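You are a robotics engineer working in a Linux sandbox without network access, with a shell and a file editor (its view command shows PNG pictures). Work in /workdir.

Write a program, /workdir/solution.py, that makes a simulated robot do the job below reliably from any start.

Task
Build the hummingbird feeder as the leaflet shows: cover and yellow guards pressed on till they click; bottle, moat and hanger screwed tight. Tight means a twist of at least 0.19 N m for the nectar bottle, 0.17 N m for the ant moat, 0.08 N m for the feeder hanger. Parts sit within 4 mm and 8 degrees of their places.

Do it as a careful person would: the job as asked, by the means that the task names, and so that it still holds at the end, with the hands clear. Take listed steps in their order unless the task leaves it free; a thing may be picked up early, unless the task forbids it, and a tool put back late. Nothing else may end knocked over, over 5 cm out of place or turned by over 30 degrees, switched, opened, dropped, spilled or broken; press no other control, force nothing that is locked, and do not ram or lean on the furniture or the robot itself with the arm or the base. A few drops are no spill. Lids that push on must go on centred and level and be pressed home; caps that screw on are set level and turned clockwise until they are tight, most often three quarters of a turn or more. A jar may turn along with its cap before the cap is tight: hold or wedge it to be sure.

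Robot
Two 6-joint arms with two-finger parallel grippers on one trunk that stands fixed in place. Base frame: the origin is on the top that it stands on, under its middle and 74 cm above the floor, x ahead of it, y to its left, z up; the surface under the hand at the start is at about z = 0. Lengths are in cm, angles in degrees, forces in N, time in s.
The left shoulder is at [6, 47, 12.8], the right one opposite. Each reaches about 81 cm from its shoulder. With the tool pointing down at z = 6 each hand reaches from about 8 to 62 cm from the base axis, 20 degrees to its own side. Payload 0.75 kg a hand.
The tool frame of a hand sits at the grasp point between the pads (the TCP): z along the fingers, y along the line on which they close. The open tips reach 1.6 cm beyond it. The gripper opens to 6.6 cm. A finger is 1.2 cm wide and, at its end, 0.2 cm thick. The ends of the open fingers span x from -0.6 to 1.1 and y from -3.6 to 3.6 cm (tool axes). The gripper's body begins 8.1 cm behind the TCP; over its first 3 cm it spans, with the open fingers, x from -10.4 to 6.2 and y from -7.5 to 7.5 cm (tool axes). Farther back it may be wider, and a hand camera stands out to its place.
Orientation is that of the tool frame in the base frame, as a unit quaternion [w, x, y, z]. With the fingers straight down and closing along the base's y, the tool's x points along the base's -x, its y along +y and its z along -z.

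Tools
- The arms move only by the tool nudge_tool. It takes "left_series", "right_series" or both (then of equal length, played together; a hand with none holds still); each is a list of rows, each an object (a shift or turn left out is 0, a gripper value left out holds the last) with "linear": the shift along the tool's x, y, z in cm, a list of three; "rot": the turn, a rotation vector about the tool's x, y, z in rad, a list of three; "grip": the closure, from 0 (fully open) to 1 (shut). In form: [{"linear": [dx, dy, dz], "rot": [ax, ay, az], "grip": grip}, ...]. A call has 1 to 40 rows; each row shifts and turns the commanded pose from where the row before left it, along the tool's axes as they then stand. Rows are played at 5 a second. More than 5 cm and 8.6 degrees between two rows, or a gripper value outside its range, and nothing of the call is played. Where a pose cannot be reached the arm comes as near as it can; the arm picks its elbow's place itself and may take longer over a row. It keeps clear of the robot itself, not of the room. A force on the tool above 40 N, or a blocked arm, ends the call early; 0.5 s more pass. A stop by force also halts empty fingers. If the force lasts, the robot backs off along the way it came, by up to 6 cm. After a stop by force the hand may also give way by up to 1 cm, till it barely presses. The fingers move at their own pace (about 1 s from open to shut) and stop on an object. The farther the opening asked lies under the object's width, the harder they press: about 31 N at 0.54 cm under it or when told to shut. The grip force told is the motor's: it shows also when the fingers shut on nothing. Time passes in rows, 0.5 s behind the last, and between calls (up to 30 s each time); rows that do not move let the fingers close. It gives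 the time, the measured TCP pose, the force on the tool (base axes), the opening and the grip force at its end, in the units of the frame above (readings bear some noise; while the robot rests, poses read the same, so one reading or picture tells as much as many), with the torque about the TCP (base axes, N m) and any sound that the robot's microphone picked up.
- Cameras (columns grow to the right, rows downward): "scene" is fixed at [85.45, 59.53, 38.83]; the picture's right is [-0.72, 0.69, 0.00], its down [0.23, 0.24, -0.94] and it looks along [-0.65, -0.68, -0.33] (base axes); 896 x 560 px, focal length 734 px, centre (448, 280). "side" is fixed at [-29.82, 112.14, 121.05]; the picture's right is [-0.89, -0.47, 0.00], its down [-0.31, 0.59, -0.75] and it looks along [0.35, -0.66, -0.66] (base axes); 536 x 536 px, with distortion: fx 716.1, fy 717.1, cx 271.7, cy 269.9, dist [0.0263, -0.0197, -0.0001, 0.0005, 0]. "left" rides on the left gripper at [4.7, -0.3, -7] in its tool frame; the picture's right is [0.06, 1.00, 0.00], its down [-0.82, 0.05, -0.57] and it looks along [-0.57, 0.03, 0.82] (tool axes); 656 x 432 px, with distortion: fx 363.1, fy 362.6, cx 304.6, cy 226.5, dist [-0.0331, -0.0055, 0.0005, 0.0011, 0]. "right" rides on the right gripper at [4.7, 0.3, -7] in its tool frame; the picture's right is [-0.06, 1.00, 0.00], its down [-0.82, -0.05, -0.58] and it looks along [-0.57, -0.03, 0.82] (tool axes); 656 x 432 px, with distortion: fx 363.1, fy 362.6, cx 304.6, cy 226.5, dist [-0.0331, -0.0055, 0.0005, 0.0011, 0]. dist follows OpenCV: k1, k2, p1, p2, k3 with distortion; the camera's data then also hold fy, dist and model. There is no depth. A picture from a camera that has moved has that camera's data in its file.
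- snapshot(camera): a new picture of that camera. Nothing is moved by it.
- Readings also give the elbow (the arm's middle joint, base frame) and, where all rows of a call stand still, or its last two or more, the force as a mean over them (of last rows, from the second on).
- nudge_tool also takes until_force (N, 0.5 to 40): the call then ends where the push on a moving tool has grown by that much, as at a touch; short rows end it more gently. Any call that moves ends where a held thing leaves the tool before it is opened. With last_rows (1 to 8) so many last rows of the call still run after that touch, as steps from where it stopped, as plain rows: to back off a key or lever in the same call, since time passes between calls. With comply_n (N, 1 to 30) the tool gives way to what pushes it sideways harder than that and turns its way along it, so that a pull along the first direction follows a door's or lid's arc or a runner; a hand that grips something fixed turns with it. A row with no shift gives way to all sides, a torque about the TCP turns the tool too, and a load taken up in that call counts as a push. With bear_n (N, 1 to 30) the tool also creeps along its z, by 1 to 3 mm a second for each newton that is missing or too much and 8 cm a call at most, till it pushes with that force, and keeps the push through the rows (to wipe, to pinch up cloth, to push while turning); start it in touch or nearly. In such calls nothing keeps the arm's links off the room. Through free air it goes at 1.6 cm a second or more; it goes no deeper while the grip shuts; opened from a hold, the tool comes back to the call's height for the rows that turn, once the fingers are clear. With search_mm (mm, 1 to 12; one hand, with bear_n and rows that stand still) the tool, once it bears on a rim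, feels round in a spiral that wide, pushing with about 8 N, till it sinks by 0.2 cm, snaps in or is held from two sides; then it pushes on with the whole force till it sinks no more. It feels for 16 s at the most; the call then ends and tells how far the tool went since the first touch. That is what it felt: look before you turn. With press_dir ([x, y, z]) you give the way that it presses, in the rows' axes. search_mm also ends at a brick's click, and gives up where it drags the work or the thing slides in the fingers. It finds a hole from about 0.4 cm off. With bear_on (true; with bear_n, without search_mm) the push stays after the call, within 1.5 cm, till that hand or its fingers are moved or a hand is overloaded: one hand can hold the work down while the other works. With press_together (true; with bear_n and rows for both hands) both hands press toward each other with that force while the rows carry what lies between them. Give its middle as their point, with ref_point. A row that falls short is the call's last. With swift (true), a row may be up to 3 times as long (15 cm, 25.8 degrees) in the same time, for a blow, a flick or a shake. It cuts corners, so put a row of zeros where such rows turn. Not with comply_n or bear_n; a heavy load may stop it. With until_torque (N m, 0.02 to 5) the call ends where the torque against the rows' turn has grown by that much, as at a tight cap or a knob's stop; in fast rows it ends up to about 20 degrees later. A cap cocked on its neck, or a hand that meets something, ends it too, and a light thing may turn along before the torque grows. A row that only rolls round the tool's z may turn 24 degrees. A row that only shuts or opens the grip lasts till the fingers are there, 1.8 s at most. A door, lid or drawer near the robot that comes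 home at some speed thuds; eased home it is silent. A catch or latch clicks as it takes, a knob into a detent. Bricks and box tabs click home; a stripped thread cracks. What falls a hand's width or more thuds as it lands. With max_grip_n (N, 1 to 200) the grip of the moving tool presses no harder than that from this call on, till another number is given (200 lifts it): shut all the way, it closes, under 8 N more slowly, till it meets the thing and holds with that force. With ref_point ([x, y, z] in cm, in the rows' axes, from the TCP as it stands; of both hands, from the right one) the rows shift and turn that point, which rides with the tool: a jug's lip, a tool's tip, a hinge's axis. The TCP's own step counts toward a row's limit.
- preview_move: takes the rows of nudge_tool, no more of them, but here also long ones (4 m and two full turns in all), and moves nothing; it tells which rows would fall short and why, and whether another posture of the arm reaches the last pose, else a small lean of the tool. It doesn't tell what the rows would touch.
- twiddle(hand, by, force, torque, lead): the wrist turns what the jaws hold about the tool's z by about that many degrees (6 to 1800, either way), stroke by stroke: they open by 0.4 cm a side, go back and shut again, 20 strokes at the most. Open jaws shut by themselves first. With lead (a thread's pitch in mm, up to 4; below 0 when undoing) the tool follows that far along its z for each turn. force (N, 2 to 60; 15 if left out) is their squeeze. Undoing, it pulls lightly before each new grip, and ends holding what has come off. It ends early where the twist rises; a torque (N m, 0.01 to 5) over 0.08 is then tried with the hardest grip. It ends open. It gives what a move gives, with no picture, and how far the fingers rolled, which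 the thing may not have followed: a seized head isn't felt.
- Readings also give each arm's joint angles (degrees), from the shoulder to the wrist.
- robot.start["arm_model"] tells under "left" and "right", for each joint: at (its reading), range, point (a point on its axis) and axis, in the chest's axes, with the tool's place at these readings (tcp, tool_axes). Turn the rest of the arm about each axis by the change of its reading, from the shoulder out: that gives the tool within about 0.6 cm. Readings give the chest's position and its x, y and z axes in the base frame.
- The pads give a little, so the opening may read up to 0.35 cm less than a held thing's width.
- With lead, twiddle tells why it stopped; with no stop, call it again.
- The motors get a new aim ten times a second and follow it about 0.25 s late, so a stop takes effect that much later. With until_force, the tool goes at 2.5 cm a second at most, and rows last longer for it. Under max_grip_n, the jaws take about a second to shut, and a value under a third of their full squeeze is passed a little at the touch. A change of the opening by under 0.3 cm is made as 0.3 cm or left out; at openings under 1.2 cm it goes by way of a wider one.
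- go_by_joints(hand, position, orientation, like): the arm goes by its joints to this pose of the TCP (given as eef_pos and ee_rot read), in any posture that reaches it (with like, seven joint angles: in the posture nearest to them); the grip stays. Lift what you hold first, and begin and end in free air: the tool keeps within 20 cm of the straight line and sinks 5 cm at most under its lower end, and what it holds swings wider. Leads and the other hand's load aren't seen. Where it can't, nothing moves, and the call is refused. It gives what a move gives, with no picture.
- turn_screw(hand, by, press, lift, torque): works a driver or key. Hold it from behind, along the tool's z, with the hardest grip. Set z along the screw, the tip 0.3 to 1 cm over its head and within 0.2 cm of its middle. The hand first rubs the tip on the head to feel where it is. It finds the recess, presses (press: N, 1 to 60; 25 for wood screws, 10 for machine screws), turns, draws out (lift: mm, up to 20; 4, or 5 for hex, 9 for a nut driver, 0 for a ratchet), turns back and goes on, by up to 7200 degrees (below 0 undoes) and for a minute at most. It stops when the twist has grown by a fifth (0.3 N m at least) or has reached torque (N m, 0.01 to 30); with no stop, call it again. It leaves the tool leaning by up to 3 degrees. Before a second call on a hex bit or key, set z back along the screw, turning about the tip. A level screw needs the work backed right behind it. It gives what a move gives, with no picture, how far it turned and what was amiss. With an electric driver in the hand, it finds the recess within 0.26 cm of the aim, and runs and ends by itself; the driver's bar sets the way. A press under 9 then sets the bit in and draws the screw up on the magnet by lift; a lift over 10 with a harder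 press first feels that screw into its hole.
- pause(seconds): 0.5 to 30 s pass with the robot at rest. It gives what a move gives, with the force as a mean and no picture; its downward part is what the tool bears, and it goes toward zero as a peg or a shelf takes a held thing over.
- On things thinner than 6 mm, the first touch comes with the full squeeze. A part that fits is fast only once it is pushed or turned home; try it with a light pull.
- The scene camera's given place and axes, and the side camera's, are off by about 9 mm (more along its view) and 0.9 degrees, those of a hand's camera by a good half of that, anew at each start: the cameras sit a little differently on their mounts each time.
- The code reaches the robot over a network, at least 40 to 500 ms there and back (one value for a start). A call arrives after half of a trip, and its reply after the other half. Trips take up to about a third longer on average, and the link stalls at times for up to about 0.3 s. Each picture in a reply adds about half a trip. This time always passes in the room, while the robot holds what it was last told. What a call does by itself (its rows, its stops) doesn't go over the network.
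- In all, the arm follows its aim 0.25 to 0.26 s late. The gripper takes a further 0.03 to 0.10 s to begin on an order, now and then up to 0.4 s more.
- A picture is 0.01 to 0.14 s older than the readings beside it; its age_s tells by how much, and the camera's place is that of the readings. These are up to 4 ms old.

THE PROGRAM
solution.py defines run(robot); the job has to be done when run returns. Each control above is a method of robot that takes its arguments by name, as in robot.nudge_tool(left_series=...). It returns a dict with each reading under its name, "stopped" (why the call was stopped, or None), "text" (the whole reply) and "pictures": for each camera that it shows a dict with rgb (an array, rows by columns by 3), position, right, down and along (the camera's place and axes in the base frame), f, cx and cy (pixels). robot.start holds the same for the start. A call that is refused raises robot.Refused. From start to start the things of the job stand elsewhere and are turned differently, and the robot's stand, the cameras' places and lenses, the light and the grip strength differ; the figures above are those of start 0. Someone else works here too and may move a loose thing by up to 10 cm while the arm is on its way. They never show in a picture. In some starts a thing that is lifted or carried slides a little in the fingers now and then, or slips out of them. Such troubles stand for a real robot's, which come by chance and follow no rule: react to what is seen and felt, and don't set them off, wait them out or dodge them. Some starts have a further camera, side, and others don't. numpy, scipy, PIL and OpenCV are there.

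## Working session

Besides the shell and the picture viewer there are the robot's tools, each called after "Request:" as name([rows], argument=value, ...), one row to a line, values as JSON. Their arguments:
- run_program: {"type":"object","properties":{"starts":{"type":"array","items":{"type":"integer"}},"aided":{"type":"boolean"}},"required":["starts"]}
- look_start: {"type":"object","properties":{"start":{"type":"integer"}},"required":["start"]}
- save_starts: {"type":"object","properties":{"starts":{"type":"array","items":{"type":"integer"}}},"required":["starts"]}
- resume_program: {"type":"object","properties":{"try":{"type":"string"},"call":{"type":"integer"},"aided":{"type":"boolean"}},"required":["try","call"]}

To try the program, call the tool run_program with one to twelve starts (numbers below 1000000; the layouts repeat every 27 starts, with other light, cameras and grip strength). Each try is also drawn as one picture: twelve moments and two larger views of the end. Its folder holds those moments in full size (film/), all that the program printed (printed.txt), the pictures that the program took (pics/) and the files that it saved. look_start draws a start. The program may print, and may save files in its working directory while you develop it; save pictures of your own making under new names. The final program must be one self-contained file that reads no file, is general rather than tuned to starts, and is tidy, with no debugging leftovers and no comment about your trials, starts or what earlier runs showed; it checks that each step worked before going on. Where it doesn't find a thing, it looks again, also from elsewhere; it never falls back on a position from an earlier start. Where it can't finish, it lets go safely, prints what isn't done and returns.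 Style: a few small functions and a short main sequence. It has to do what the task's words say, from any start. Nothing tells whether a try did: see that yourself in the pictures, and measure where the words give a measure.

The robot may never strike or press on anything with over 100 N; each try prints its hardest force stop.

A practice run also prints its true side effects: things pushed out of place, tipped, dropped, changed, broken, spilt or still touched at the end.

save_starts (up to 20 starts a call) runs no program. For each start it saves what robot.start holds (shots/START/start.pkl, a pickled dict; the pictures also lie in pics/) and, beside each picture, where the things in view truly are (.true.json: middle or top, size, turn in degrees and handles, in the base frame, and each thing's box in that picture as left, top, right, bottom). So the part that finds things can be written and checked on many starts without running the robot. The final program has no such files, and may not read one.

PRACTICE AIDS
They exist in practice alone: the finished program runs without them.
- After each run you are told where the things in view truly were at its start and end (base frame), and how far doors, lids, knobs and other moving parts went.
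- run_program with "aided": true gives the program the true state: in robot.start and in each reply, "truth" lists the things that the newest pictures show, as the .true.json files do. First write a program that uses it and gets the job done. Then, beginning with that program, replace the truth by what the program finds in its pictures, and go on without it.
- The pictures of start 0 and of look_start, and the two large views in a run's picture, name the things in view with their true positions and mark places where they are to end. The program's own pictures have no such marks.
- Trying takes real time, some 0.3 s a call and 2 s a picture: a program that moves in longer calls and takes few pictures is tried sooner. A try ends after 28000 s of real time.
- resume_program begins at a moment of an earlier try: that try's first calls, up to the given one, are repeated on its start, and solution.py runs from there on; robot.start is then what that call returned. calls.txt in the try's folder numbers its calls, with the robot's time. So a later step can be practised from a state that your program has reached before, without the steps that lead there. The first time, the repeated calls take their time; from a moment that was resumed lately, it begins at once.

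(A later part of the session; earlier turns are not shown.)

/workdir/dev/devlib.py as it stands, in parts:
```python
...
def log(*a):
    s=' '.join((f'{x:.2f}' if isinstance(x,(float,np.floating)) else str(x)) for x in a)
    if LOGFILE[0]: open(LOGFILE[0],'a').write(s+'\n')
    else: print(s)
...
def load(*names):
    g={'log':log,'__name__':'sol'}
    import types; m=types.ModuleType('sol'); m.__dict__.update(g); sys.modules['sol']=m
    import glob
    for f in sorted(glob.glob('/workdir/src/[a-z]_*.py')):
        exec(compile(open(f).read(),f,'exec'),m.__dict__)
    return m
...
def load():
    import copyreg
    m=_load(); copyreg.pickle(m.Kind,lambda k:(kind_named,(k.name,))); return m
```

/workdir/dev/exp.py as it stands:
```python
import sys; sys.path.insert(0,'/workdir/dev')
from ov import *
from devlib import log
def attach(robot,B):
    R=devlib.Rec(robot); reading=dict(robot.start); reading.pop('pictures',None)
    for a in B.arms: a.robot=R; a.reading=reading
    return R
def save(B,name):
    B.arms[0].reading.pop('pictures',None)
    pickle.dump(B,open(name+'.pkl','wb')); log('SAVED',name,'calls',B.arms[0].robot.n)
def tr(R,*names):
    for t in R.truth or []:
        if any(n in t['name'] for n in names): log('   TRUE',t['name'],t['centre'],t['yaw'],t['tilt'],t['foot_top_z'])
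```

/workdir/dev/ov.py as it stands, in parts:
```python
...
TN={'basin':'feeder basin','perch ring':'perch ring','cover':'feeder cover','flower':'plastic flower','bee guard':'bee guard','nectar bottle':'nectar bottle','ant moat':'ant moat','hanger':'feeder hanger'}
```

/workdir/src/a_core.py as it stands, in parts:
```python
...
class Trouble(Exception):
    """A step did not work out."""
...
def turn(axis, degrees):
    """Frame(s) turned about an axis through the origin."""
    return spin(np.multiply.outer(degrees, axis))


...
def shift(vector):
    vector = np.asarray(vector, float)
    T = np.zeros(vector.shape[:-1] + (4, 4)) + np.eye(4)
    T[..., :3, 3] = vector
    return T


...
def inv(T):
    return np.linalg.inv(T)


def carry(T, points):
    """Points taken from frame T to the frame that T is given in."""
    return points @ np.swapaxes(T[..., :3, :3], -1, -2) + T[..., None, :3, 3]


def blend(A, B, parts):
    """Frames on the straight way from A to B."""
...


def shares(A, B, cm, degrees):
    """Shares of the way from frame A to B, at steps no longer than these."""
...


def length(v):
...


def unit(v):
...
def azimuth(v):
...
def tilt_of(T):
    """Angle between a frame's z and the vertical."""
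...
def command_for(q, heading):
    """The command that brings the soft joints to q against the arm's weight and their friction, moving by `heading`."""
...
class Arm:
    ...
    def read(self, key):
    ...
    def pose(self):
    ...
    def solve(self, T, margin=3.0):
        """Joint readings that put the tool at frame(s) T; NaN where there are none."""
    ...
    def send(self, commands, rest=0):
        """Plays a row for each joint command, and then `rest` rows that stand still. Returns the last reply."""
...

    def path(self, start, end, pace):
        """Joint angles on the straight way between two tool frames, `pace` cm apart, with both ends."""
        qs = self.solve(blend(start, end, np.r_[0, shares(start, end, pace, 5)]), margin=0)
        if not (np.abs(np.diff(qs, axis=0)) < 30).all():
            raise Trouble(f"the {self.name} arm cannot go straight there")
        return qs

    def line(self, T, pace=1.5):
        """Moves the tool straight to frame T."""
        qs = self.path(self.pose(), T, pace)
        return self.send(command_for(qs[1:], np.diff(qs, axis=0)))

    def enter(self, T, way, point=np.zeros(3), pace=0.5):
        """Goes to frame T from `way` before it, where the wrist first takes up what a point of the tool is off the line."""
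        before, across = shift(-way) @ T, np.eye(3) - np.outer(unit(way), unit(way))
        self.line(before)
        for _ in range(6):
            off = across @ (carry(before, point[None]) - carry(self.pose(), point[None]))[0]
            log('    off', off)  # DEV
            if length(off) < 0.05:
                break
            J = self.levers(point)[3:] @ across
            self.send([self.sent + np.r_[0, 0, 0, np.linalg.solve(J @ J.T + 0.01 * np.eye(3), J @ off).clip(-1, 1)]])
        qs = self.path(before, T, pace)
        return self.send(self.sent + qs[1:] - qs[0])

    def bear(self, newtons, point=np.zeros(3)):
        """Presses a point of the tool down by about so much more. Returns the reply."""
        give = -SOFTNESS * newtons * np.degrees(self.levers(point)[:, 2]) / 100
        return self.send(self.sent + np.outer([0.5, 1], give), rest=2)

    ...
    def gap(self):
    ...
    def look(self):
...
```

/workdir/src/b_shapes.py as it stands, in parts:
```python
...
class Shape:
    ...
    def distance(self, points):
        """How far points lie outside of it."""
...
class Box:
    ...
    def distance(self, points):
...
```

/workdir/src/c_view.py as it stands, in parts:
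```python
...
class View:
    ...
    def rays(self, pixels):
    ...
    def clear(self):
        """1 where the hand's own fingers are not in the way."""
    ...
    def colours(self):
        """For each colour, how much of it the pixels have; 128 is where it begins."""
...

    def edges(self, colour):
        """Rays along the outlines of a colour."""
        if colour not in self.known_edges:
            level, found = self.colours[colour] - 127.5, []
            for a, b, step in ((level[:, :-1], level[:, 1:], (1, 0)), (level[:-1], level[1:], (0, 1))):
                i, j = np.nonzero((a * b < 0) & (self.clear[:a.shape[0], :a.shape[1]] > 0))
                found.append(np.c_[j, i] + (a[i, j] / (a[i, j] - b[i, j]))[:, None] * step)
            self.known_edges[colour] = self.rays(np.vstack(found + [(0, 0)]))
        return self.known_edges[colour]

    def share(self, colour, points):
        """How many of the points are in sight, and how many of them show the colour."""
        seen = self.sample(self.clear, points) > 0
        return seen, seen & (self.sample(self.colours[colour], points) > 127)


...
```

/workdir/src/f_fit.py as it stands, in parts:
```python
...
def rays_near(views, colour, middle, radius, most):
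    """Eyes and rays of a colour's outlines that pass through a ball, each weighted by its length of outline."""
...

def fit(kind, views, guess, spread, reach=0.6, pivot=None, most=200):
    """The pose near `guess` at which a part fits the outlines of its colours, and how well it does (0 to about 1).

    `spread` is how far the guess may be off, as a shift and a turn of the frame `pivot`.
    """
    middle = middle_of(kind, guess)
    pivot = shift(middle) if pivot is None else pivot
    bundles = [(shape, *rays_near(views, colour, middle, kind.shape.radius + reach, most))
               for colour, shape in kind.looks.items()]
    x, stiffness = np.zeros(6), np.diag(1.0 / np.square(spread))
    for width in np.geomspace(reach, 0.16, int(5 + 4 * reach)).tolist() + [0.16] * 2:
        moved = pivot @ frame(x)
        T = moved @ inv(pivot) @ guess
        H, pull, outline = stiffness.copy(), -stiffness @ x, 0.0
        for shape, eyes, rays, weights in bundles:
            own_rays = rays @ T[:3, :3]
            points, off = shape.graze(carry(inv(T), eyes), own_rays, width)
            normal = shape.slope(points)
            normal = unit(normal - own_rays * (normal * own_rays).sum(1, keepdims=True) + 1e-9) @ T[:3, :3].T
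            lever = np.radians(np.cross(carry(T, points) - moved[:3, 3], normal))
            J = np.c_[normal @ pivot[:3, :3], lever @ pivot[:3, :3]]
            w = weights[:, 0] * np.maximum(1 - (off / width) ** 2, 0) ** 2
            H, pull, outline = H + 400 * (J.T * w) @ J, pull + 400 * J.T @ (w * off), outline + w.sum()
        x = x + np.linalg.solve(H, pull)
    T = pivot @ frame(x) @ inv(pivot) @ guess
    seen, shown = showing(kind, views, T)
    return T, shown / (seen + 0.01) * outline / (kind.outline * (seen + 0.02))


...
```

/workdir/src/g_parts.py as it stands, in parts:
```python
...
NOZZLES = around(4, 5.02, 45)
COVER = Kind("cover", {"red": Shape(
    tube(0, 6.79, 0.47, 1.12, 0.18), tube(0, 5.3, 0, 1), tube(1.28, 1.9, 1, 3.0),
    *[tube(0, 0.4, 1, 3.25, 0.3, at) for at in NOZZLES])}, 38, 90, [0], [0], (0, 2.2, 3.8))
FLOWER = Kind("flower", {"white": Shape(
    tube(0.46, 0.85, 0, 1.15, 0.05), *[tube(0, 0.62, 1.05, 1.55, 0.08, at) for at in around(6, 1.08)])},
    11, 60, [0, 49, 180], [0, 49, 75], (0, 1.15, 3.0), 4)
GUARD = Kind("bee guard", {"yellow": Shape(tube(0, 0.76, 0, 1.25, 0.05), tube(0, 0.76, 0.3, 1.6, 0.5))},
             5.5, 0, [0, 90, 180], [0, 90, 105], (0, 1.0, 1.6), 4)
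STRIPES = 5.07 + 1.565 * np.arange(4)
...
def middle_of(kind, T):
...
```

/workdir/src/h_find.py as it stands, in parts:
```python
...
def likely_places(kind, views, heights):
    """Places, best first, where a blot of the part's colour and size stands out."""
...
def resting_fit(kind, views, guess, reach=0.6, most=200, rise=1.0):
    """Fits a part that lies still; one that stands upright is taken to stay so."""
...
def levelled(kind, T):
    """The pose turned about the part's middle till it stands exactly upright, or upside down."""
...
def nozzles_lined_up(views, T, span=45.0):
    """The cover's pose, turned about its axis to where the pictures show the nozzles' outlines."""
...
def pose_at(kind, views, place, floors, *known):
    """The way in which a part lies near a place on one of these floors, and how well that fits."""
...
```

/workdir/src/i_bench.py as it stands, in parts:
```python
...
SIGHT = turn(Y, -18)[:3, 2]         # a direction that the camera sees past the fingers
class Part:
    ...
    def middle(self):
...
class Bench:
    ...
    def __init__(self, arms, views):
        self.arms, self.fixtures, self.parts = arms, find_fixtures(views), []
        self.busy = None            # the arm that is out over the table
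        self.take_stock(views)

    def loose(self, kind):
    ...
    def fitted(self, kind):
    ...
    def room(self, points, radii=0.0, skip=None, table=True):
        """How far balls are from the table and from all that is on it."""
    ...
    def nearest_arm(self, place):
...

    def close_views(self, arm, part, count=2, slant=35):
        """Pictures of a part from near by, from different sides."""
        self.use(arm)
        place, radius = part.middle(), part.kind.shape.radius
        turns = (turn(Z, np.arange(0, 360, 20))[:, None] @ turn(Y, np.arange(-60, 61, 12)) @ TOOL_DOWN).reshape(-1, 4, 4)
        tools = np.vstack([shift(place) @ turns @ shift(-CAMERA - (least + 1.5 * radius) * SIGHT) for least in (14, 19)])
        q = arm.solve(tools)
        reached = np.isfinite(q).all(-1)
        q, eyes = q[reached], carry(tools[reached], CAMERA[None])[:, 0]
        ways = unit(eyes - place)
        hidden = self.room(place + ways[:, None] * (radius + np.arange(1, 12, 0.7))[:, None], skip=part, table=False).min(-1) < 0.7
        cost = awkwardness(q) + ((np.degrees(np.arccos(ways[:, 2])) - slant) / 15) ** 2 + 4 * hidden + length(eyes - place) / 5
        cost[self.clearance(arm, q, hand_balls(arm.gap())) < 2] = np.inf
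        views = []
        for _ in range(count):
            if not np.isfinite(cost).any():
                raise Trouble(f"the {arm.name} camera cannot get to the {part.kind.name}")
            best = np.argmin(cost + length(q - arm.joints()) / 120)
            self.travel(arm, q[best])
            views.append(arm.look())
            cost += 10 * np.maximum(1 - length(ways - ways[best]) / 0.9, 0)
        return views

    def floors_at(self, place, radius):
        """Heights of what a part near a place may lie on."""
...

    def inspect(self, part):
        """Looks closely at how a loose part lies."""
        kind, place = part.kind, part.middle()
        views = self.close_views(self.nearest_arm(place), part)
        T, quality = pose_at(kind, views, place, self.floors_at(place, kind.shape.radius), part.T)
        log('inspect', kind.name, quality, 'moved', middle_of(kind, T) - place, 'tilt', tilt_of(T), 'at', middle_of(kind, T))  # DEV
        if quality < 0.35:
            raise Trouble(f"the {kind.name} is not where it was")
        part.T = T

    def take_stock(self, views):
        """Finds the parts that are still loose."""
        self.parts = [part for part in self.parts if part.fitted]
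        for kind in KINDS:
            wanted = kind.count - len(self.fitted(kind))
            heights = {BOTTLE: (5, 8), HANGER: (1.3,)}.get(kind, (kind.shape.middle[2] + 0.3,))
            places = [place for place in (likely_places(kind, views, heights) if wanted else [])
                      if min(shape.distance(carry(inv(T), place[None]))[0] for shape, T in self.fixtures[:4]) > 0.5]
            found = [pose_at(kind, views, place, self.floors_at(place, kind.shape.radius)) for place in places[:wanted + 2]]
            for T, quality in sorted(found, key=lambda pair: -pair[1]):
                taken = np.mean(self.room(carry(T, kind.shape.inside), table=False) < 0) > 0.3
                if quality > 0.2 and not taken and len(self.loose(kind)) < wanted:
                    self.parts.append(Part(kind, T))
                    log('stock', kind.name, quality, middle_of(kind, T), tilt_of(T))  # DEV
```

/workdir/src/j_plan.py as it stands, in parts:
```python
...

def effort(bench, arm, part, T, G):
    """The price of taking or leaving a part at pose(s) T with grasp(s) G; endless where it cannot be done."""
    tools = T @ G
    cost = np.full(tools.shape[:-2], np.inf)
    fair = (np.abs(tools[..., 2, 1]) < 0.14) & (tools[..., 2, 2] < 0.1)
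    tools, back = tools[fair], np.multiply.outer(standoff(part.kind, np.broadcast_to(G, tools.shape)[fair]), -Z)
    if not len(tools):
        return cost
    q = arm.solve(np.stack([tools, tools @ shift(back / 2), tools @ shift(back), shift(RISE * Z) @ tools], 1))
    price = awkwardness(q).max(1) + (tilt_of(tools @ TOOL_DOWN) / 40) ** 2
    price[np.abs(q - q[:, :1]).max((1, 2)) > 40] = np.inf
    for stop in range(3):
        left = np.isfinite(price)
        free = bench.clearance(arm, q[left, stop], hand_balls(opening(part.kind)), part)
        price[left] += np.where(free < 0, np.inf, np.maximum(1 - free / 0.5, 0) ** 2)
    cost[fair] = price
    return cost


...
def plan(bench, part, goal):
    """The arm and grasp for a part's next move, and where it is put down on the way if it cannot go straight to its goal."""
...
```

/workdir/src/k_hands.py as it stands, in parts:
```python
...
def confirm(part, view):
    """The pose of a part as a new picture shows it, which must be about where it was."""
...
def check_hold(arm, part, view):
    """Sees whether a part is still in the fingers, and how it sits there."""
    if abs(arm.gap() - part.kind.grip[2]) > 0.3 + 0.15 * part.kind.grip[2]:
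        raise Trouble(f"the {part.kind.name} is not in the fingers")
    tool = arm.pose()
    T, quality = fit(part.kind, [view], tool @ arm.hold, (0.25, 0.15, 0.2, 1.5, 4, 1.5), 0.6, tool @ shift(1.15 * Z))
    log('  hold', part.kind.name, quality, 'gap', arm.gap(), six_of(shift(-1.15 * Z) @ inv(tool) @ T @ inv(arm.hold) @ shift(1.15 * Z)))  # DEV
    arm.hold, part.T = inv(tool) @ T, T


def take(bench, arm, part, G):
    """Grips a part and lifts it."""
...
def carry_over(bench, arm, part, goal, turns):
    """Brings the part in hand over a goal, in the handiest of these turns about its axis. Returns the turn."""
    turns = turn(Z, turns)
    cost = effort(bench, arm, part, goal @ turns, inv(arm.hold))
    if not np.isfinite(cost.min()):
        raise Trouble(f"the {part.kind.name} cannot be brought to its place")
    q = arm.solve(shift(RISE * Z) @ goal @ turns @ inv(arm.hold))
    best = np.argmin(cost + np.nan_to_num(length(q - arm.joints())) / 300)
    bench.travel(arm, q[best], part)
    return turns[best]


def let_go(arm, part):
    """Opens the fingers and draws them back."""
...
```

View /workdir/view/m.png

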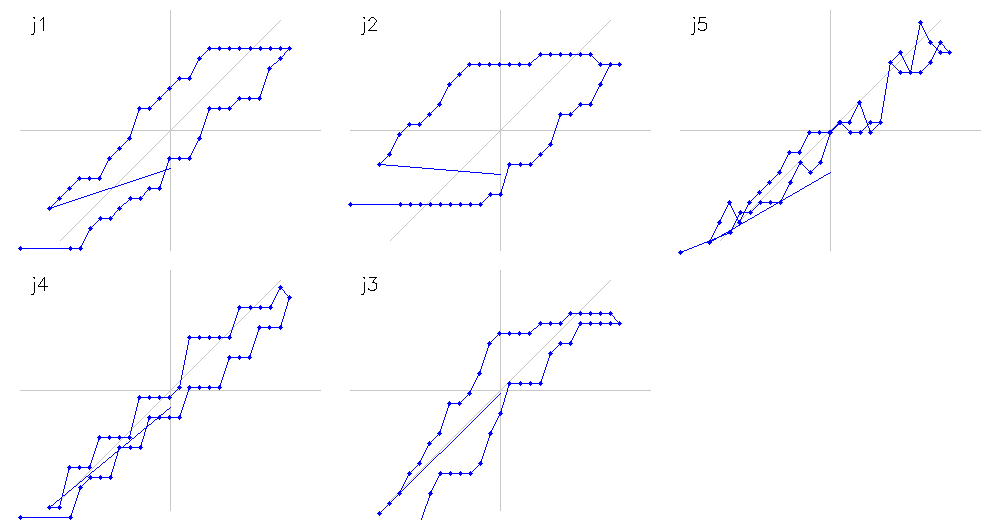

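```bash
cd /workdir; ls runs/010_start27/pics | grep png | tr '\n' ' '; cat tools/mont.py | head -20
```

```text
199_right.png 203_left.png 206_left.png 211_left.png 219_left.png 222_left.png 233_left.png 236_left.png 239_left.png 243_left.png 247_left.png 256_left.png 259_left.png 275_left.png 278_left.png 282_left.png 285_left.png 290_right.png 303_right.png 307_right.png 320_right.png 324_right.png 327_right.png 330_right.png 335_right.png 348_right.png 352_right.png 368_right.png 371_right.png 375_left.png 379_left.png 383_left.png 390_left.png import sys, cv2, numpy as np
def mont(files, cols, scale=1.0, out='view/m.png', labels=None):
    ims=[cv2.imread(f) if isinstance(f,str) else f for f in files]
    ims=[cv2.resize(i,None,fx=scale,fy=scale,interpolation=cv2.INTER_AREA if scale<1 else cv2.INTER_CUBIC) for i in ims]
    h=max(i.shape[0] for i in ims); w=max(i.shape[1] for i in ims)
    rows=(len(ims)+cols-1)//cols
    M=np.zeros((rows*h,cols*w,3),np.uint8)
    for k,i in enumerate(ims):
        r,c=divmod(k,cols); M[r*h:r*h+i.shape[0],c*w:c*w+i.shape[1]]=i
        if labels: cv2.putText(M,str(labels[k]),(c*w+4,r*h+16),cv2.FONT_HERSHEY_SIMPLEX,0.5,(255,255,0),1,cv2.LINE_AA)
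    cv2.imwrite(out,M)
if __name__=='__main__':
    import os
    fs=sys.argv[4:]
    mont(fs,int(sys.argv[2]),float(sys.argv[3]),sys.argv[1],[os.path.basename(f)[:-4] for f in fs])
```

```bash
cd /workdir; P=runs/010_start27/pics; rm view/m.png; python3 tools/mont.py view/m.png 3 0.75 $P/256_left.png $P/259_left.png $P/303_right.png $P/307_right.png $P/368_right.png $P/390_left.png
```

```text
(no output)
```

View /workdir/view/m.png

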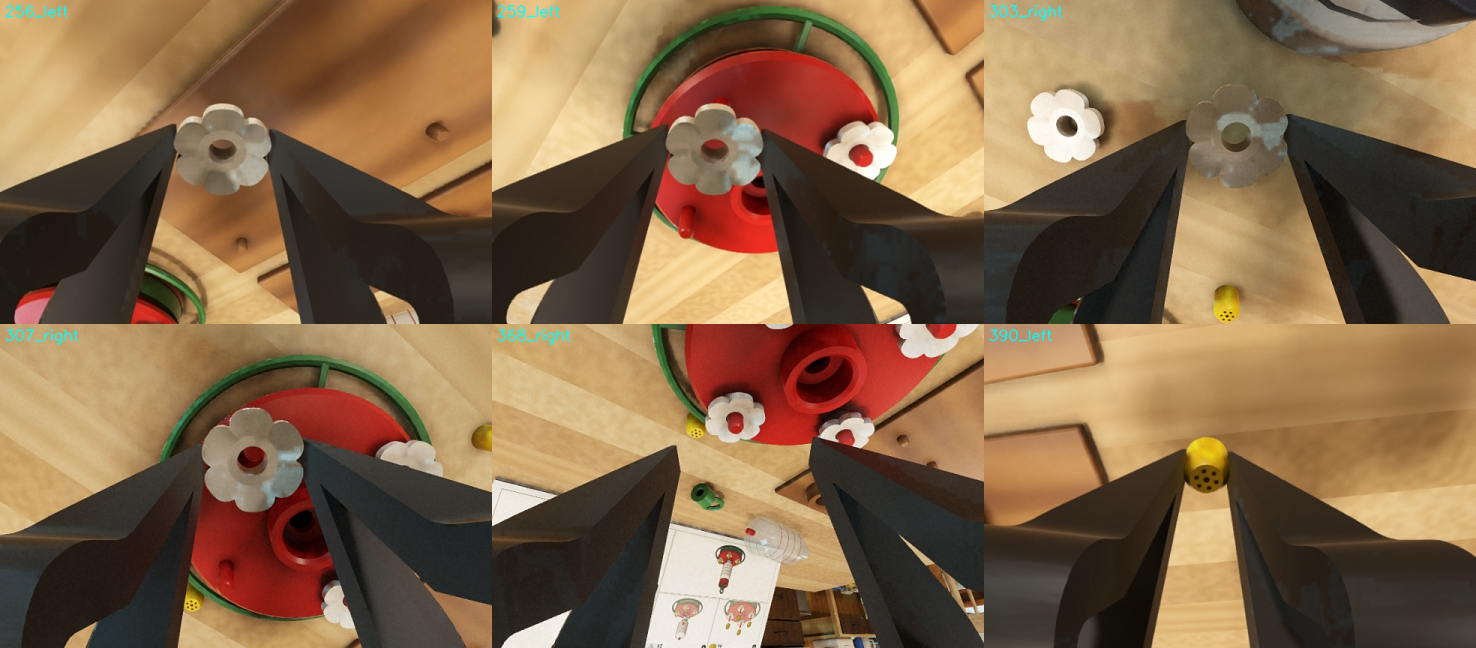

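```bash
cd /workdir; python3 - <<'E'
p='src/a_core.py'; s=open(p).read()
a=s.index('    def path(self'); b=s.index('    def bear(self')
s=s[:a]+'''    def line(self, T, pace=1.5):
        """Moves the tool straight to frame T, by `pace` cm a row."""
        here = self.pose()
        qs = self.solve(blend(here, T, np.r_[0, shares(here, T, pace, 5)]), margin=0)
        if not (np.abs(np.diff(qs, axis=0)) < 30).all():
            raise Trouble(f"the {self.name} arm cannot go straight there")
        return self.send(command_for(qs[1:], qs[1:] - qs[np.maximum(np.arange(1, len(qs)) - 5, 0)]))

    def enter(self, T, way, point=np.zeros(3), pace=0.6):
        """Goes to frame T from `way` before it, where it first gets a point of the tool in line."""
        before, bias = shift(-way) @ T, np.zeros(3)
        for _ in range(4):
            self.line(shift(bias) @ before)
            off = (carry(before, point[None]) - carry(self.pose(), point[None]))[0]
            log('    off', off)  # DEV
            bias += 0.4 * off
            if length(np.cross(off, unit(way))) < 0.1:
                break
        return self.line(shift(bias) @ T, pace)

'''+s[b:]
open(p,'w').write(s)
p='src/c_view.py'; s=open(p).read()
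a=s.index('    def edges(self'); b=s.index('    def share(self')
s=s[:a]+'''    def edges(self, colour):
        """Rays along the outlines of a colour; of "any", along all sharp changes in the picture."""
        if colour not in self.known_edges:
            if colour == "any":
                tone = np.uint8(85 * np.log(cv2.GaussianBlur(self.rgb, (0, 0), 0.9) / 15 + 1))
                found = [np.argwhere(cv2.Canny(tone, 18, 36, L2gradient=True) * self.clear)[:, ::-1]]
            else:
                level, found = self.colours[colour] - 127.5, []
                for a, b, step in ((level[:, :-1], level[:, 1:], (1, 0)), (level[:-1], level[1:], (0, 1))):
                    i, j = np.nonzero((a * b < 0) & (self.clear[:a.shape[0], :a.shape[1]] > 0))
                    found.append(np.c_[j, i] + (a[i, j] / (a[i, j] - b[i, j]))[:, None] * step)
            self.known_edges[colour] = self.rays(np.vstack(found + [(0, 0)]))
        return self.known_edges[colour]

'''+s[b:]
open(p,'w').write(s)
p='src/f_fit.py'; s=open(p).read()
s=s.replace("pivot=None, most=200):","pivot=None, most=200, shaded=False):")
s=s.replace('''of the frame `pivot`.
''','''of the frame `pivot`. With `shaded`, the
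    part's colour may be dulled, and sharp edges of any colour count as well.
''')
s=s.replace('''    bundles = [(shape, *rays_near(views, colour, middle, kind.shape.radius + reach, most))
               for colour, shape in kind.looks.items()]
''','''    looks = {**kind.looks, "any": kind.shape} if shaded else kind.looks
    bundles = [(shape, *rays_near(views, colour, middle, kind.shape.radius + reach, most)) for colour, shape in looks.items()]
''')
open(p,'w').write(s)
p='src/k_hands.py'; s=open(p).read()
s=s.replace("0.6, tool @ shift(1.15 * Z))","0.6, tool @ shift(1.15 * Z), 500, True)")
open(p,'w').write(s)
p='src/g_parts.py'; s=open(p).read()
s=s.replace("(0, 1.15, 3.0), 4)","(0, 1.15, 3.3), 4)")
open(p,'w').write(s)
E
cat >> dev/exp.py <<'E'
def near(R,p,r=1.2):
    for x in R.truth or []:
        if x['name']==TN[p.kind.name] and length(np.subtract(x['centre'],p.middle()))<r: log('   TRUE',x['name'],x['centre'],x['yaw'],x['tilt'],x['foot_top_z'])
def fetch(B,p,goal):
    for _ in range(4):
        B.inspect(p); arm,G,stop=plan(B,p,goal); take(B,arm,p,G)
        if stop is None: return arm
        t=carry_over(B,arm,p,stop,np.arange(0,360,15)); check_hold(arm,p,arm.look())
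        arm.line(stop@t@inv(arm.hold),0.7); let_go(arm,p)
E
cat > solution.py <<'E'
import sys; sys.path.insert(0,'/workdir/dev')
from exp import *
def run(robot):
    B=pickle.load(open('/workdir/runs/010_start27/cf.pkl','rb')); R=attach(robot,B)
    cov=B.fitted(COVER)[0]; vs=B.close_views(B.arms[1],cov); T,q=resting_fit(COVER,vs,levelled(COVER,cov.T),rise=0.02); cov.T=nozzles_lined_up(vs,T,5); log(q,cov.T[:3,3],azimuth(cov.T[:3,0]))
    for f in B.fitted(FLOWER):
        f.T=shift(min((cov.T@NOZZLES)[:,:3,3],key=lambda n:length(n-f.T[:3,3]))+1.2*Z)@turn(Z,azimuth(f.T[:3,0]))
    for f in B.fitted(FLOWER):
        p=B.loose(GUARD)[0]; goal=f.T@shift(1.05*Z); arm=fetch(B,p,goal)
        t=carry_over(B,arm,p,goal,np.arange(0,360,15)); v=arm.look(); check_hold(arm,p,v)
        goal=confirm(f,v)@shift(1.05*Z); near(R,f); near(R,p); log('est',p.middle(),goal[:3,3])
        tool=goal@t@inv(arm.hold); tip=arm.hold[:3,3]
        r=arm.enter(tool,-1.3*Z,tip,0.4); log('down',arm.pose()[:3,3]-tool[:3,3],arm.read('ft_force'))
        for k in range(7):
            r=arm.bear(6,tip); log('bear',arm.pose()[:3,3]-tool[:3,3],arm.read('mean force'),arm.gap())
            if 'heard' in r['text']: break
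        arm.bear(-6*(k+1),tip); check_hold(arm,p,arm.look())
        let_go(arm,p); p.T=goal@t
        vs=B.close_views(arm,p,slant=50); T,q=fit(GUARD,vs,p.T,(1,1,1,10,10,10),.6); log('RESULT',q,T[:3,3]-goal[:3,3],T[2,3],tilt_of(T)); p.T=T; p.fitted=True; near(R,p)
    save(B,'cb')
E
cat > tools/lg.sh <<'E'
#!/bin/bash
cut -c1-${W:-150} runs/$1*/log.txt | grep -v "${V:-travel}" | awk '/ off /{printf "%s", $0; next} {print}' | sed 's/  */ /g; s/\[ /[/g; s/ \]/]/g'
E
chmod +x tools/lg.sh
```

```text
(no output)
```

Request:
resume_program(try="010_start27", call=329, aided=true)

```text
start 27: the program crashed; ended at 370 s after 24 calls; force stops 0; side effects: feeder guard0 is still touched; picture: runs/012_start27/film.png
truly, at the start (base frame, cm): feeder basin middle [29.5, -3.5, 1.5], turned -90.0 degrees; perch ring middle [28.4, -23.7, 0.8], turned -83.0 degrees; plastic flower middle [8.8, -0.9, 0.8], turned -61.0 degrees; plastic flower middle [30.2, 23.9, 1.5], turned -89.0 degrees; plastic flower middle [21.9, 16.1, 1.5], turned 48.0 degrees; plastic flower middle [12.1, -7.6, 0.8], turned 31.0 degrees; feeder cover middle [44.5, -14.0, 1.6], turned -90.0 degrees; bee guard middle [36.4, 37.3, 0.8], turned 127.0 degrees; bee guard middle [24.3, 28.4, 1.5], turned -4.0 degrees; bee guard middle [19.1, 3.7, 0.8], turned 107.0 degrees; bee guard middle [39.4, -4.5, 0.8], turned -81.0 degrees; nectar bottle middle [50.5, 16.3, 2.7], turned -98.0 degrees; ant moat middle [39.5, 21.2, 2.7], turned -90.0 degrees; feeder hanger middle [48.3, 2.9, 1.1], turned 153.0 degrees; bottle board middle [39.5, 20.0, 1.2], turned -90.0 degrees; flower board middle [26.7, 20.6, 0.8], turned -89.0 degrees
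truly, at the end (base frame, cm): feeder basin middle [29.6, -3.3, 1.5], turned -90.0 degrees; perch ring middle [29.7, -3.3, 1.5], turned -62.0 degrees; plastic flower middle [27.9, -8.0, 4.4], turned -48.0 degrees; plastic flower middle [31.3, 1.4, 4.4], turned -82.0 degrees; plastic flower middle [24.9, -1.6, 4.4], turned 40.0 degrees; plastic flower middle [34.4, -5.1, 4.4], turned -7.0 degrees; feeder cover middle [29.6, -3.3, 4.0], turned -65.0 degrees; bee guard middle [36.3, 37.4, 4.2], turned 128.0 degrees; bee guard middle [24.3, 28.6, 1.5], turned -4.0 degrees; bee guard middle [19.1, 3.7, 0.8], turned 107.0 degrees; bee guard middle [39.4, -4.5, 0.8], turned -81.0 degrees; nectar bottle middle [50.5, 16.3, 2.7], turned -98.0 degrees; ant moat middle [39.5, 21.2, 2.7], turned -90.0 degrees; feeder hanger middle [48.3, 2.9, 1.1], turned 153.0 degrees; bottle board middle [39.5, 20.0, 1.2], turned -90.0 degrees; flower board middle [26.8, 20.7, 0.8], turned -89.0 degrees
Traceback (most recent call last):
  File "solution.py", line 10, in run
    t=carry_over(B,arm,p,goal,np.arange(0,360,15)); v=arm.look(); check_hold(arm,p,v)
  File "/workdir/src/k_hands.py", line 44, in carry_over
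    raise Trouble(f"the {part.kind.name} cannot be brought to its place")
sol.Trouble: the bee guard cannot be brought to its place
```

```bash
cd /workdir; tools/lg.sh 012 | tail -8
```

```text
0.55 [29.41 -3.58 2.38] 24.75
inspect bee guard 0.67 moved [0.01 -0.02 -0.] tilt 0.00 at [36.36 36.99 0.8]
plan bee guard left pitch 0 cost 0.89 stop None
 confirm bee guard 0.97 [-0.01 0.02 0. -0. 0. -0.02]
 off [-0.06 0.09 -0.09] off [0. -0. -0.07] at grasp [-0.03 0.04 -0.06 -0.11 0.12 0.14] [0.3 -0.5 1.1]
 gripped 1.46 32.6 [0.7 -0.4 4.]
 hold bee guard 1.34 gap 1.46 [0.01 0.1 -0.03 0.01 0.58 0.06]
```

```bash
cd /workdir; sed -i 's/def effort(bench, arm, part, T, G):/def effort(bench, arm, part, T, G, slack=0.0):/; s/np.where(free < 0, np.inf/np.where(free < -slack, np.inf/; s/np.abs(tools\[..., 2, 1\]) < 0.14)/np.abs(tools[..., 2, 1]) < 0.14 + slack)/' src/j_plan.py; sed -i 's/goal @ turns, inv(arm.hold))/goal @ turns, inv(arm.hold), 0.4)/' src/k_hands.py; sed -i 's/(0, 1.0, 1.6), 4)/(0, 1.1, 1.55), 4)/' src/g_parts.py
```

```text
(no output)
```

Request:
resume_program(try="010_start27", call=329, aided=true)

```text
start 27: the program crashed; ended at 374 s after 27 calls; force stops 0; side effects: feeder guard0 is still touched; picture: runs/013_start27/film.png
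truly, at the start (base frame, cm): feeder basin middle [29.5, -3.5, 1.5], turned -90.0 degrees; perch ring middle [28.4, -23.7, 0.8], turned -83.0 degrees; plastic flower middle [8.8, -0.9, 0.8], turned -61.0 degrees; plastic flower middle [30.2, 23.9, 1.5], turned -89.0 degrees; plastic flower middle [21.9, 16.1, 1.5], turned 48.0 degrees; plastic flower middle [12.1, -7.6, 0.8], turned 31.0 degrees; feeder cover middle [44.5, -14.0, 1.6], turned -90.0 degrees; bee guard middle [36.4, 37.3, 0.8], turned 127.0 degrees; bee guard middle [24.3, 28.4, 1.5], turned -4.0 degrees; bee guard middle [19.1, 3.7, 0.8], turned 107.0 degrees; bee guard middle [39.4, -4.5, 0.8], turned -81.0 degrees; nectar bottle middle [50.5, 16.3, 2.7], turned -98.0 degrees; ant moat middle [39.5, 21.2, 2.7], turned -90.0 degrees; feeder hanger middle [48.3, 2.9, 1.1], turned 153.0 degrees; bottle board middle [39.5, 20.0, 1.2], turned -90.0 degrees; flower board middle [26.7, 20.6, 0.8], turned -89.0 degrees
truly, at the end (base frame, cm): feeder basin middle [29.6, -3.3, 1.5], turned -90.0 degrees; perch ring middle [29.7, -3.3, 1.5], turned -62.0 degrees; plastic flower middle [27.9, -8.0, 4.4], turned -48.0 degrees; plastic flower middle [31.3, 1.4, 4.4], turned -82.0 degrees; plastic flower middle [24.9, -1.6, 4.4], turned 40.0 degrees; plastic flower middle [34.4, -5.1, 4.4], turned -7.0 degrees; feeder cover middle [29.6, -3.3, 4.0], turned -65.0 degrees; bee guard middle [31.0, 1.4, 8.9], turned 107.0 degrees; bee guard middle [24.3, 28.6, 1.5], turned -4.0 degrees; bee guard middle [19.1, 3.7, 0.8], turned 107.0 degrees; bee guard middle [39.4, -4.5, 0.8], turned -81.0 degrees; nectar bottle middle [50.5, 16.3, 2.7], turned -98.0 degrees; ant moat middle [39.5, 21.2, 2.7], turned -90.0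 degrees; feeder hanger middle [48.3, 2.9, 1.1], turned 153.0 degrees; bottle board middle [39.5, 20.0, 1.2], turned -90.0 degrees; flower board middle [26.8, 20.7, 0.8], turned -89.0 degrees
Traceback (most recent call last):
  File "solution.py", line 11, in run
    goal=confirm(f,v)@shift(1.05*Z); near(R,f); near(R,p); log('est',p.middle(),goal[:3,3])
         ~~~~~~~^^^^^
  File "/workdir/src/k_hands.py", line 9, in confirm
    raise Trouble(f"the {part.kind.name} is not where it was")
sol.Trouble: the flower is not where it was
```

```bash
cd /workdir; tools/lg.sh 013 | tail -4; P=runs/013_start27/pics; rm view/m.png; python3 tools/mont.py view/m.png 1 1 $(ls $P/*left.png | tail -1)
```

```text
 gripped 1.46 33.1 [0.6 -0.3 6.1]
 hold bee guard 1.38 gap 1.46 [-0.03 0.09 -0.01 -0.07 0.02 0.09]
 hold bee guard 1.39 gap 1.41 [0.09 0.05 0.03 0.14 -0. 0.07]
 confirm flower 0.14 [-0.06 -0.08 -0. -0. -0. 0.61]
```

View /workdir/view/m.png

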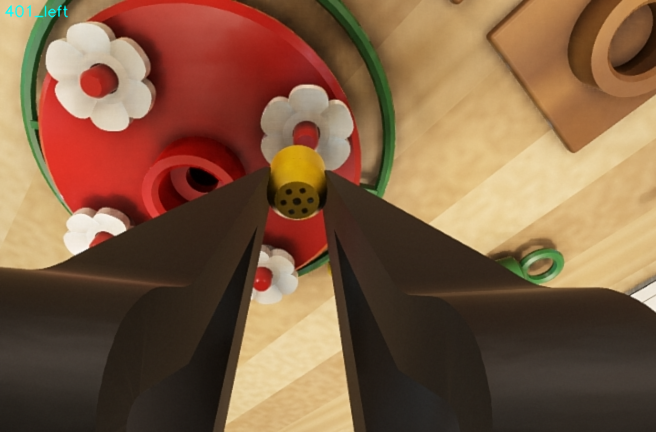

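```bash
cd /workdir; python3 - <<'E'
s=open('solution.py').read()
s=s.replace("goal=confirm(f,v)@shift(1.05*Z); near(R,f);","cov.T=nozzles_lined_up([v],confirm(cov,v),4); log(cov.T[:3,3],azimuth(cov.T[:3,0])); goal=min(cov.T@NOZZLES,key=lambda n:length(n[:3,3]-f.T[:3,3]))@shift(2.25*Z)@turn(Z,azimuth(goal[:3,0])); goal[:3,:3]=f.T[:3,:3]; near(R,cov);")
open('solution.py','w').write(s)
E
```

```text
(no output)
```

Request:
resume_program(try="010_start27", call=329, aided=true)

```text
start 27: the program crashed; ended at 489 s after 131 calls; force stops 0; side effects: none; picture: runs/014_start27/film.png
truly, at the start (base frame, cm): feeder basin middle [29.5, -3.5, 1.5], turned -90.0 degrees; perch ring middle [28.4, -23.7, 0.8], turned -83.0 degrees; plastic flower middle [8.8, -0.9, 0.8], turned -61.0 degrees; plastic flower middle [30.2, 23.9, 1.5], turned -89.0 degrees; plastic flower middle [21.9, 16.1, 1.5], turned 48.0 degrees; plastic flower middle [12.1, -7.6, 0.8], turned 31.0 degrees; feeder cover middle [44.5, -14.0, 1.6], turned -90.0 degrees; bee guard middle [36.4, 37.3, 0.8], turned 127.0 degrees; bee guard middle [24.3, 28.4, 1.5], turned -4.0 degrees; bee guard middle [19.1, 3.7, 0.8], turned 107.0 degrees; bee guard middle [39.4, -4.5, 0.8], turned -81.0 degrees; nectar bottle middle [50.5, 16.3, 2.7], turned -98.0 degrees; ant moat middle [39.5, 21.2, 2.7], turned -90.0 degrees; feeder hanger middle [48.3, 2.9, 1.1], turned 153.0 degrees; bottle board middle [39.5, 20.0, 1.2], turned -90.0 degrees; flower board middle [26.7, 20.6, 0.8], turned -89.0 degrees
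truly, at the end (base frame, cm): feeder basin middle [29.7, -3.4, 1.5], turned -90.0 degrees; perch ring middle [29.7, -3.4, 1.5], turned -61.0 degrees; plastic flower middle [28.0, -8.1, 4.4], turned -48.0 degrees; plastic flower middle [31.3, 1.3, 4.4], turned -81.0 degrees; plastic flower middle [25.0, -1.7, 4.4], turned 41.0 degrees; plastic flower middle [34.4, -5.1, 4.4], turned -6.0 degrees; feeder cover middle [29.7, -3.4, 4.0], turned -64.0 degrees; bee guard middle [31.4, 1.3, 5.6], turned 72.0 degrees; bee guard middle [27.5, 21.1, 1.5], turned -15.0 degrees; bee guard middle [25.0, -1.7, 5.6], turned 111.0 degrees; bee guard middle [28.0, -8.1, 5.6], turned -75.0 degrees; nectar bottle middle [50.5, 16.3, 2.7], turned -98.0 degrees; ant moat middle [39.5, 21.2, 2.7], turned -90.0 degrees; feeder hanger middle [48.3, 2.9, 1.1], turned 153.0 degrees; flower board middle [26.8, 20.7, 0.8], turned -89.0 degrees; bottle board middle [39.5, 20.0, 1.2], turned -90.0 degrees
Traceback (most recent call last):
  File "solution.py", line 9, in run
    p=B.loose(GUARD)[0]; goal=f.T@shift(1.05*Z); arm=fetch(B,p,goal)
                                                     ~~~~~^^^^^^^^^^
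  File "/workdir/dev/exp.py", line 19, in fetch
    B.inspect(p); arm,G,stop=plan(B,p,goal); take(B,arm,p,G)
    ~~~~~~~~~^^^
  File "/workdir/src/i_bench.py", line 122, in inspect
    raise Trouble(f"the {kind.name} is not where it was")
sol.Trouble: the bee guard is not where it was
```

```bash
cd /workdir; V='travel\|inspect\|plan\|at grasp\|gripped\|confirm bee' tools/lg.sh 014
```

```text
0.60 [29.4 -3.57 2.38] 24.82
 off [-0.01 0.05 -0.17] hold bee guard 1.26 gap 1.46 [0.03 0.09 0.01 0.03 0.01 0.04]
 hold bee guard 0.73 gap 1.46 [0.08 0.04 -0.02 0.16 0.91 0.03]
 confirm cover 0.59 [0.05 0.03 -0.01 0. -0. -1.24]
[29.44 -3.52 2.36] 24.82
 TRUE feeder cover [29.6, -3.3, 4.0] -65.00 0 [2.4, 5.7]
 TRUE bee guard [31.1, 1.3, 9.0] 71.00 0 [8.2, 9.8]
est [30.89 1.09 9.04] [31.17 1.19 4.61]
 off [-0.05 0.11 -0.15] off [-0.03 0.02 0.08]down [0.06 -0.04 0.37] [0.6 -1. 4.9]
bear [0.06 -0.06 0.34] [0.21 -0.43 12.12] 1.46
bear [0.06 -0.06 0.34] [-0.48 0.38 14.2] 1.46
bear [0.06 -0.04 0.32] [-0.4 0.28 17.64] 1.46
 [34 nudge_tool] | heard: snap
bear [0.05 -0.04 0.21] [0.33 0.38 20.54] 1.46
 hold bee guard 0.58 gap 1.46 [-0.03 0.08 -0.08 -0.06 0.88 0.02]
RESULT 0.77 [-0.05 0. 0.32] 4.93 3.09
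 TRUE bee guard [31.4, 1.4, 5.6] 71.00 0 [4.8, 6.4]
 off [-0.06 0.06 -0.16] hold bee guard 0.60 gap 1.46 [0.01 0.12 0. -0. 0.09 0.06]
 hold bee guard 0.98 gap 1.46 [0.02 0.04 -0.01 0.09 0.28 0.04]
 confirm cover 0.83 [0. -0.03 -0.01 -0. 0. 0.19]
[29.45 -3.55 2.36] 25.01
 TRUE feeder cover [29.7, -3.3, 4.0] -65.00 0 [2.4, 5.7]
 TRUE bee guard [24.9, -1.6, 9.0] 111.00 0 [8.2, 9.8]
est [24.7 -1.77 9.] [24.73 -1.83 4.61]
 off [-0.14 0.05 -0.19] off [-0.01 0.07 0.02]down [0.07 -0.02 0.37] [-0.5 -0.6 3.7]
 [70 nudge_tool] | heard: snap
bear [0.04 0.01 0.25] [0.28 0.39 9.25] 1.46
 hold bee guard 0.51 gap 1.46 [-0.07 0.05 -0.05 0.01 0.22 -0.]
RESULT 0.74 [0.06 -0.01 0.29] 4.90 1.96
 TRUE bee guard [25.0, -1.7, 5.6] 111.00 0 [4.8, 6.4]
 off [0.03 -0.2 -0.12] off [0.15 -0. 0.08] off [0.09 -0.01 -0.04] hold bee guard 1.31 gap 1.41 [0.03 -0.08 0.01 0.09 0.23 -0.02]
 hold bee guard 1.37 gap 1.41 [0.03 0.04 -0.02 -0.1 0.47 0.04]
 confirm cover 0.63 [-0.02 -0.08 -0.01 -0. 0. 0.92]
[29.46 -3.62 2.35] 24.93
 TRUE feeder cover [29.7, -3.4, 4.0] -65.00 0 [2.4, 5.7]
 TRUE bee guard [27.9, -8.1, 9.0] -75.00 0 [8.2, 9.8]
est [27.7 -8.31 8.94] [27.74 -8.34 4.6]
 off [-0.08 0.03 -0.04]down [0.1 0.07 0.35] [-0.3 -1.5 5.2]
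bear [0.09 0.09 0.32] [-0.05 -1.04 11.69] 1.41
bear [0.1 0.11 0.3] [-0.26 -1.31 16.57] 1.41
bear [0.12 0.13 0.28] [-0.48 -0.49 18.1] 1.41
 [113 nudge_tool] | heard: snap
bear [0.07 0.09 0.18] [0.57 0.11 23.08] 1.41
 hold bee guard 1.10 gap 1.41 [-0.03 -0.04 0.03 0.16 -0.97 0.03]
RESULT 0.98 [0.15 0.11 0.21] 4.81 4.03
 TRUE bee guard [28.0, -8.1, 5.6] -75.00 0 [4.8, 6.4]
```

```bash
cd /workdir; python3 - <<'E'
p='src/i_bench.py'; s=open(p).read()
s=s.replace("        self.take_stock(views)\n","        self.take_stock(views, KINDS)\n")
s=s.replace("def close_views(self, arm, part, count=2, slant=35):","def close_views(self, arm, part, count=2, slant=35, distance=14):")
s=s.replace("(least + 1.5 * radius) * SIGHT) for least in (14, 19)])","(distance + more + 1.5 * radius) * SIGHT) for more in (0, 5)])")
a=s.index('    def inspect(self')
s=s[:a]+'''    def inspect(self, part):
        """Looks closely at how a loose part lies. False if it is not there."""
        kind, place = part.kind, part.middle()
        views = self.close_views(self.nearest_arm(place), part)
        T, quality = pose_at(kind, views, place, self.floors_at(place, kind.shape.radius), part.T)
        log('inspect', kind.name, quality, 'moved', middle_of(kind, T) - place, 'tilt', tilt_of(T), 'at', middle_of(kind, T))  # DEV
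        if quality > 0.35:
            part.T = T
        return quality > 0.35

    def look_for(self, part):
        """Looks for a part round the place where it was."""
        self.parts.remove(part)
        self.take_stock(self.close_views(self.nearest_arm(part.middle()), part, 4, 25, 27), [part.kind])

    def take_stock(self, views, kinds):
        """Finds the parts of these kinds that are missing."""
        for kind in kinds:
            missing = kind.count - len(self.loose(kind) + self.fitted(kind))
            heights = {BOTTLE: (5, 8), HANGER: (1.3,)}.get(kind, (kind.shape.middle[2] + 0.3,))
            places = [place for place in (likely_places(kind, views, heights) if missing else [])
                      if min(shape.distance(carry(inv(T), place[None]))[0] for shape, T in self.fixtures[:4]) > 0.5
                      and all(length(part.middle() - place) > 1.5 for part in self.parts)]
            found = [pose_at(kind, views, place, self.floors_at(place, kind.shape.radius)) for place in places[:missing + 2]]
            for T, quality in sorted(found, key=lambda pair: -pair[1]):
                taken = np.mean(self.room(carry(T, kind.shape.inside), table=False) < 0) > 0.3
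                if missing and quality > 0.2 and not taken:
                    self.parts.append(Part(kind, T))
                    missing -= 1
                    log('stock', kind.name, quality, middle_of(kind, T), tilt_of(T))  # DEV
'''
open(p,'w').write(s)
s=open('dev/exp.py').read()
s=s.replace("        B.inspect(p); arm,G","        if not B.inspect(p): B.look_for(p); p=B.loose(p.kind)[-1]; B.inspect(p)\n        arm,G").replace("if stop is None: return arm","if stop is None: return arm,p")
open('dev/exp.py','w').write(s)
s=open('solution.py').read()
s=s.replace("arm=fetch(","arm,p=fetch(").replace("2.25*Z","2.4*Z").replace("1.05*Z","1.2*Z").replace("-1.3*Z","-1.1*Z")
s+='''    p=B.loose(BOTTLE)[0]; goal=levelled(COVER,cov.T)@shift(2.0*Z); arm,p=fetch(B,p,goal); near(R,p,3)
    t=carry_over(B,arm,p,goal,np.arange(0,360,15)); v=arm.look(); check_hold(arm,p,v); near(R,p,3); log('est',p.middle(),tilt_of(p.T))
    save(B,'cc')
'''
open('solution.py','w').write(s)
E
```

```text
(no output)
```

Request:
resume_program(try="010_start27", call=329, aided=true)

```text
start 27: the program crashed; ended at 570 s after 204 calls; force stops 0; side effects: feeder bottle is still touched; picture: runs/015_start27/film.png
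truly, at the start (base frame, cm): feeder basin middle [29.5, -3.5, 1.5], turned -90.0 degrees; perch ring middle [28.4, -23.7, 0.8], turned -83.0 degrees; plastic flower middle [8.8, -0.9, 0.8], turned -61.0 degrees; plastic flower middle [30.2, 23.9, 1.5], turned -89.0 degrees; plastic flower middle [21.9, 16.1, 1.5], turned 48.0 degrees; plastic flower middle [12.1, -7.6, 0.8], turned 31.0 degrees; feeder cover middle [44.5, -14.0, 1.6], turned -90.0 degrees; bee guard middle [36.4, 37.3, 0.8], turned 127.0 degrees; bee guard middle [24.3, 28.4, 1.5], turned -4.0 degrees; bee guard middle [19.1, 3.7, 0.8], turned 107.0 degrees; bee guard middle [39.4, -4.5, 0.8], turned -81.0 degrees; nectar bottle middle [50.5, 16.3, 2.7], turned -98.0 degrees; ant moat middle [39.5, 21.2, 2.7], turned -90.0 degrees; feeder hanger middle [48.3, 2.9, 1.1], turned 153.0 degrees; bottle board middle [39.5, 20.0, 1.2], turned -90.0 degrees; flower board middle [26.7, 20.6, 0.8], turned -89.0 degrees
truly, at the end (base frame, cm): feeder basin middle [29.6, -3.7, 1.5], turned -91.0 degrees; perch ring middle [29.7, -3.6, 1.5], turned -62.0 degrees; plastic flower middle [27.8, -8.3, 4.4], turned -49.0 degrees; plastic flower middle [31.4, 1.0, 4.4], turned -82.0 degrees; plastic flower middle [25.0, -2.0, 4.4], turned 40.0 degrees; plastic flower middle [34.3, -5.4, 4.4], turned -8.0 degrees; feeder cover middle [29.6, -3.7, 4.0], turned -65.0 degrees; bee guard middle [31.4, 1.0, 5.6], turned 83.0 degrees; bee guard middle [34.3, -5.5, 5.6], turned -26.0 degrees; bee guard middle [24.9, -2.0, 5.6], turned 105.0 degrees; bee guard middle [27.9, -8.4, 5.6], turned -67.0 degrees; nectar bottle middle [37.0, -5.9, 15.5], turned 98.0 degrees; ant moat middle [39.5, 21.2, 2.7], turned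 -90.0 degrees; feeder hanger middle [48.3, 2.9, 1.1], turned 153.0 degrees; bottle board middle [39.5, 20.0, 1.2], turned -90.0 degrees; bird feeder leaflet middle [66.6, 3.8, 13.3], turned -88.0 degrees
Traceback (most recent call last):
  File "solution.py", line 22, in run
    t=carry_over(B,arm,p,goal,np.arange(0,360,15)); v=arm.look(); check_hold(arm,p,v); near(R,p,3); log('est',p.middle(),tilt_of(p.T))
  File "/workdir/src/k_hands.py", line 47, in carry_over
    bench.travel(arm, q[best], part)
    ~~~~~~~~~~~~^^^^^^^^^^^^^^^^^^^^
  File "/workdir/src/i_bench.py", line 75, in travel
    arm.swing(q)
    ~~~~~~~~~^^^
  File "/workdir/src/a_core.py", line 209, in swing
    reply = self.call("go_by_joints", hand=self.name, position=goal[:3, 3].tolist(), orientation=quat.tolist(),
  File "/workdir/src/a_core.py", line 161, in call
    reply = getattr(self.robot, tool)(**arguments)
  File "/workdir/dev/devlib.py", line 18, in g
    try: r=f(**a)
           ~^^^^^
Refused: it found no way there; nothing moved
```

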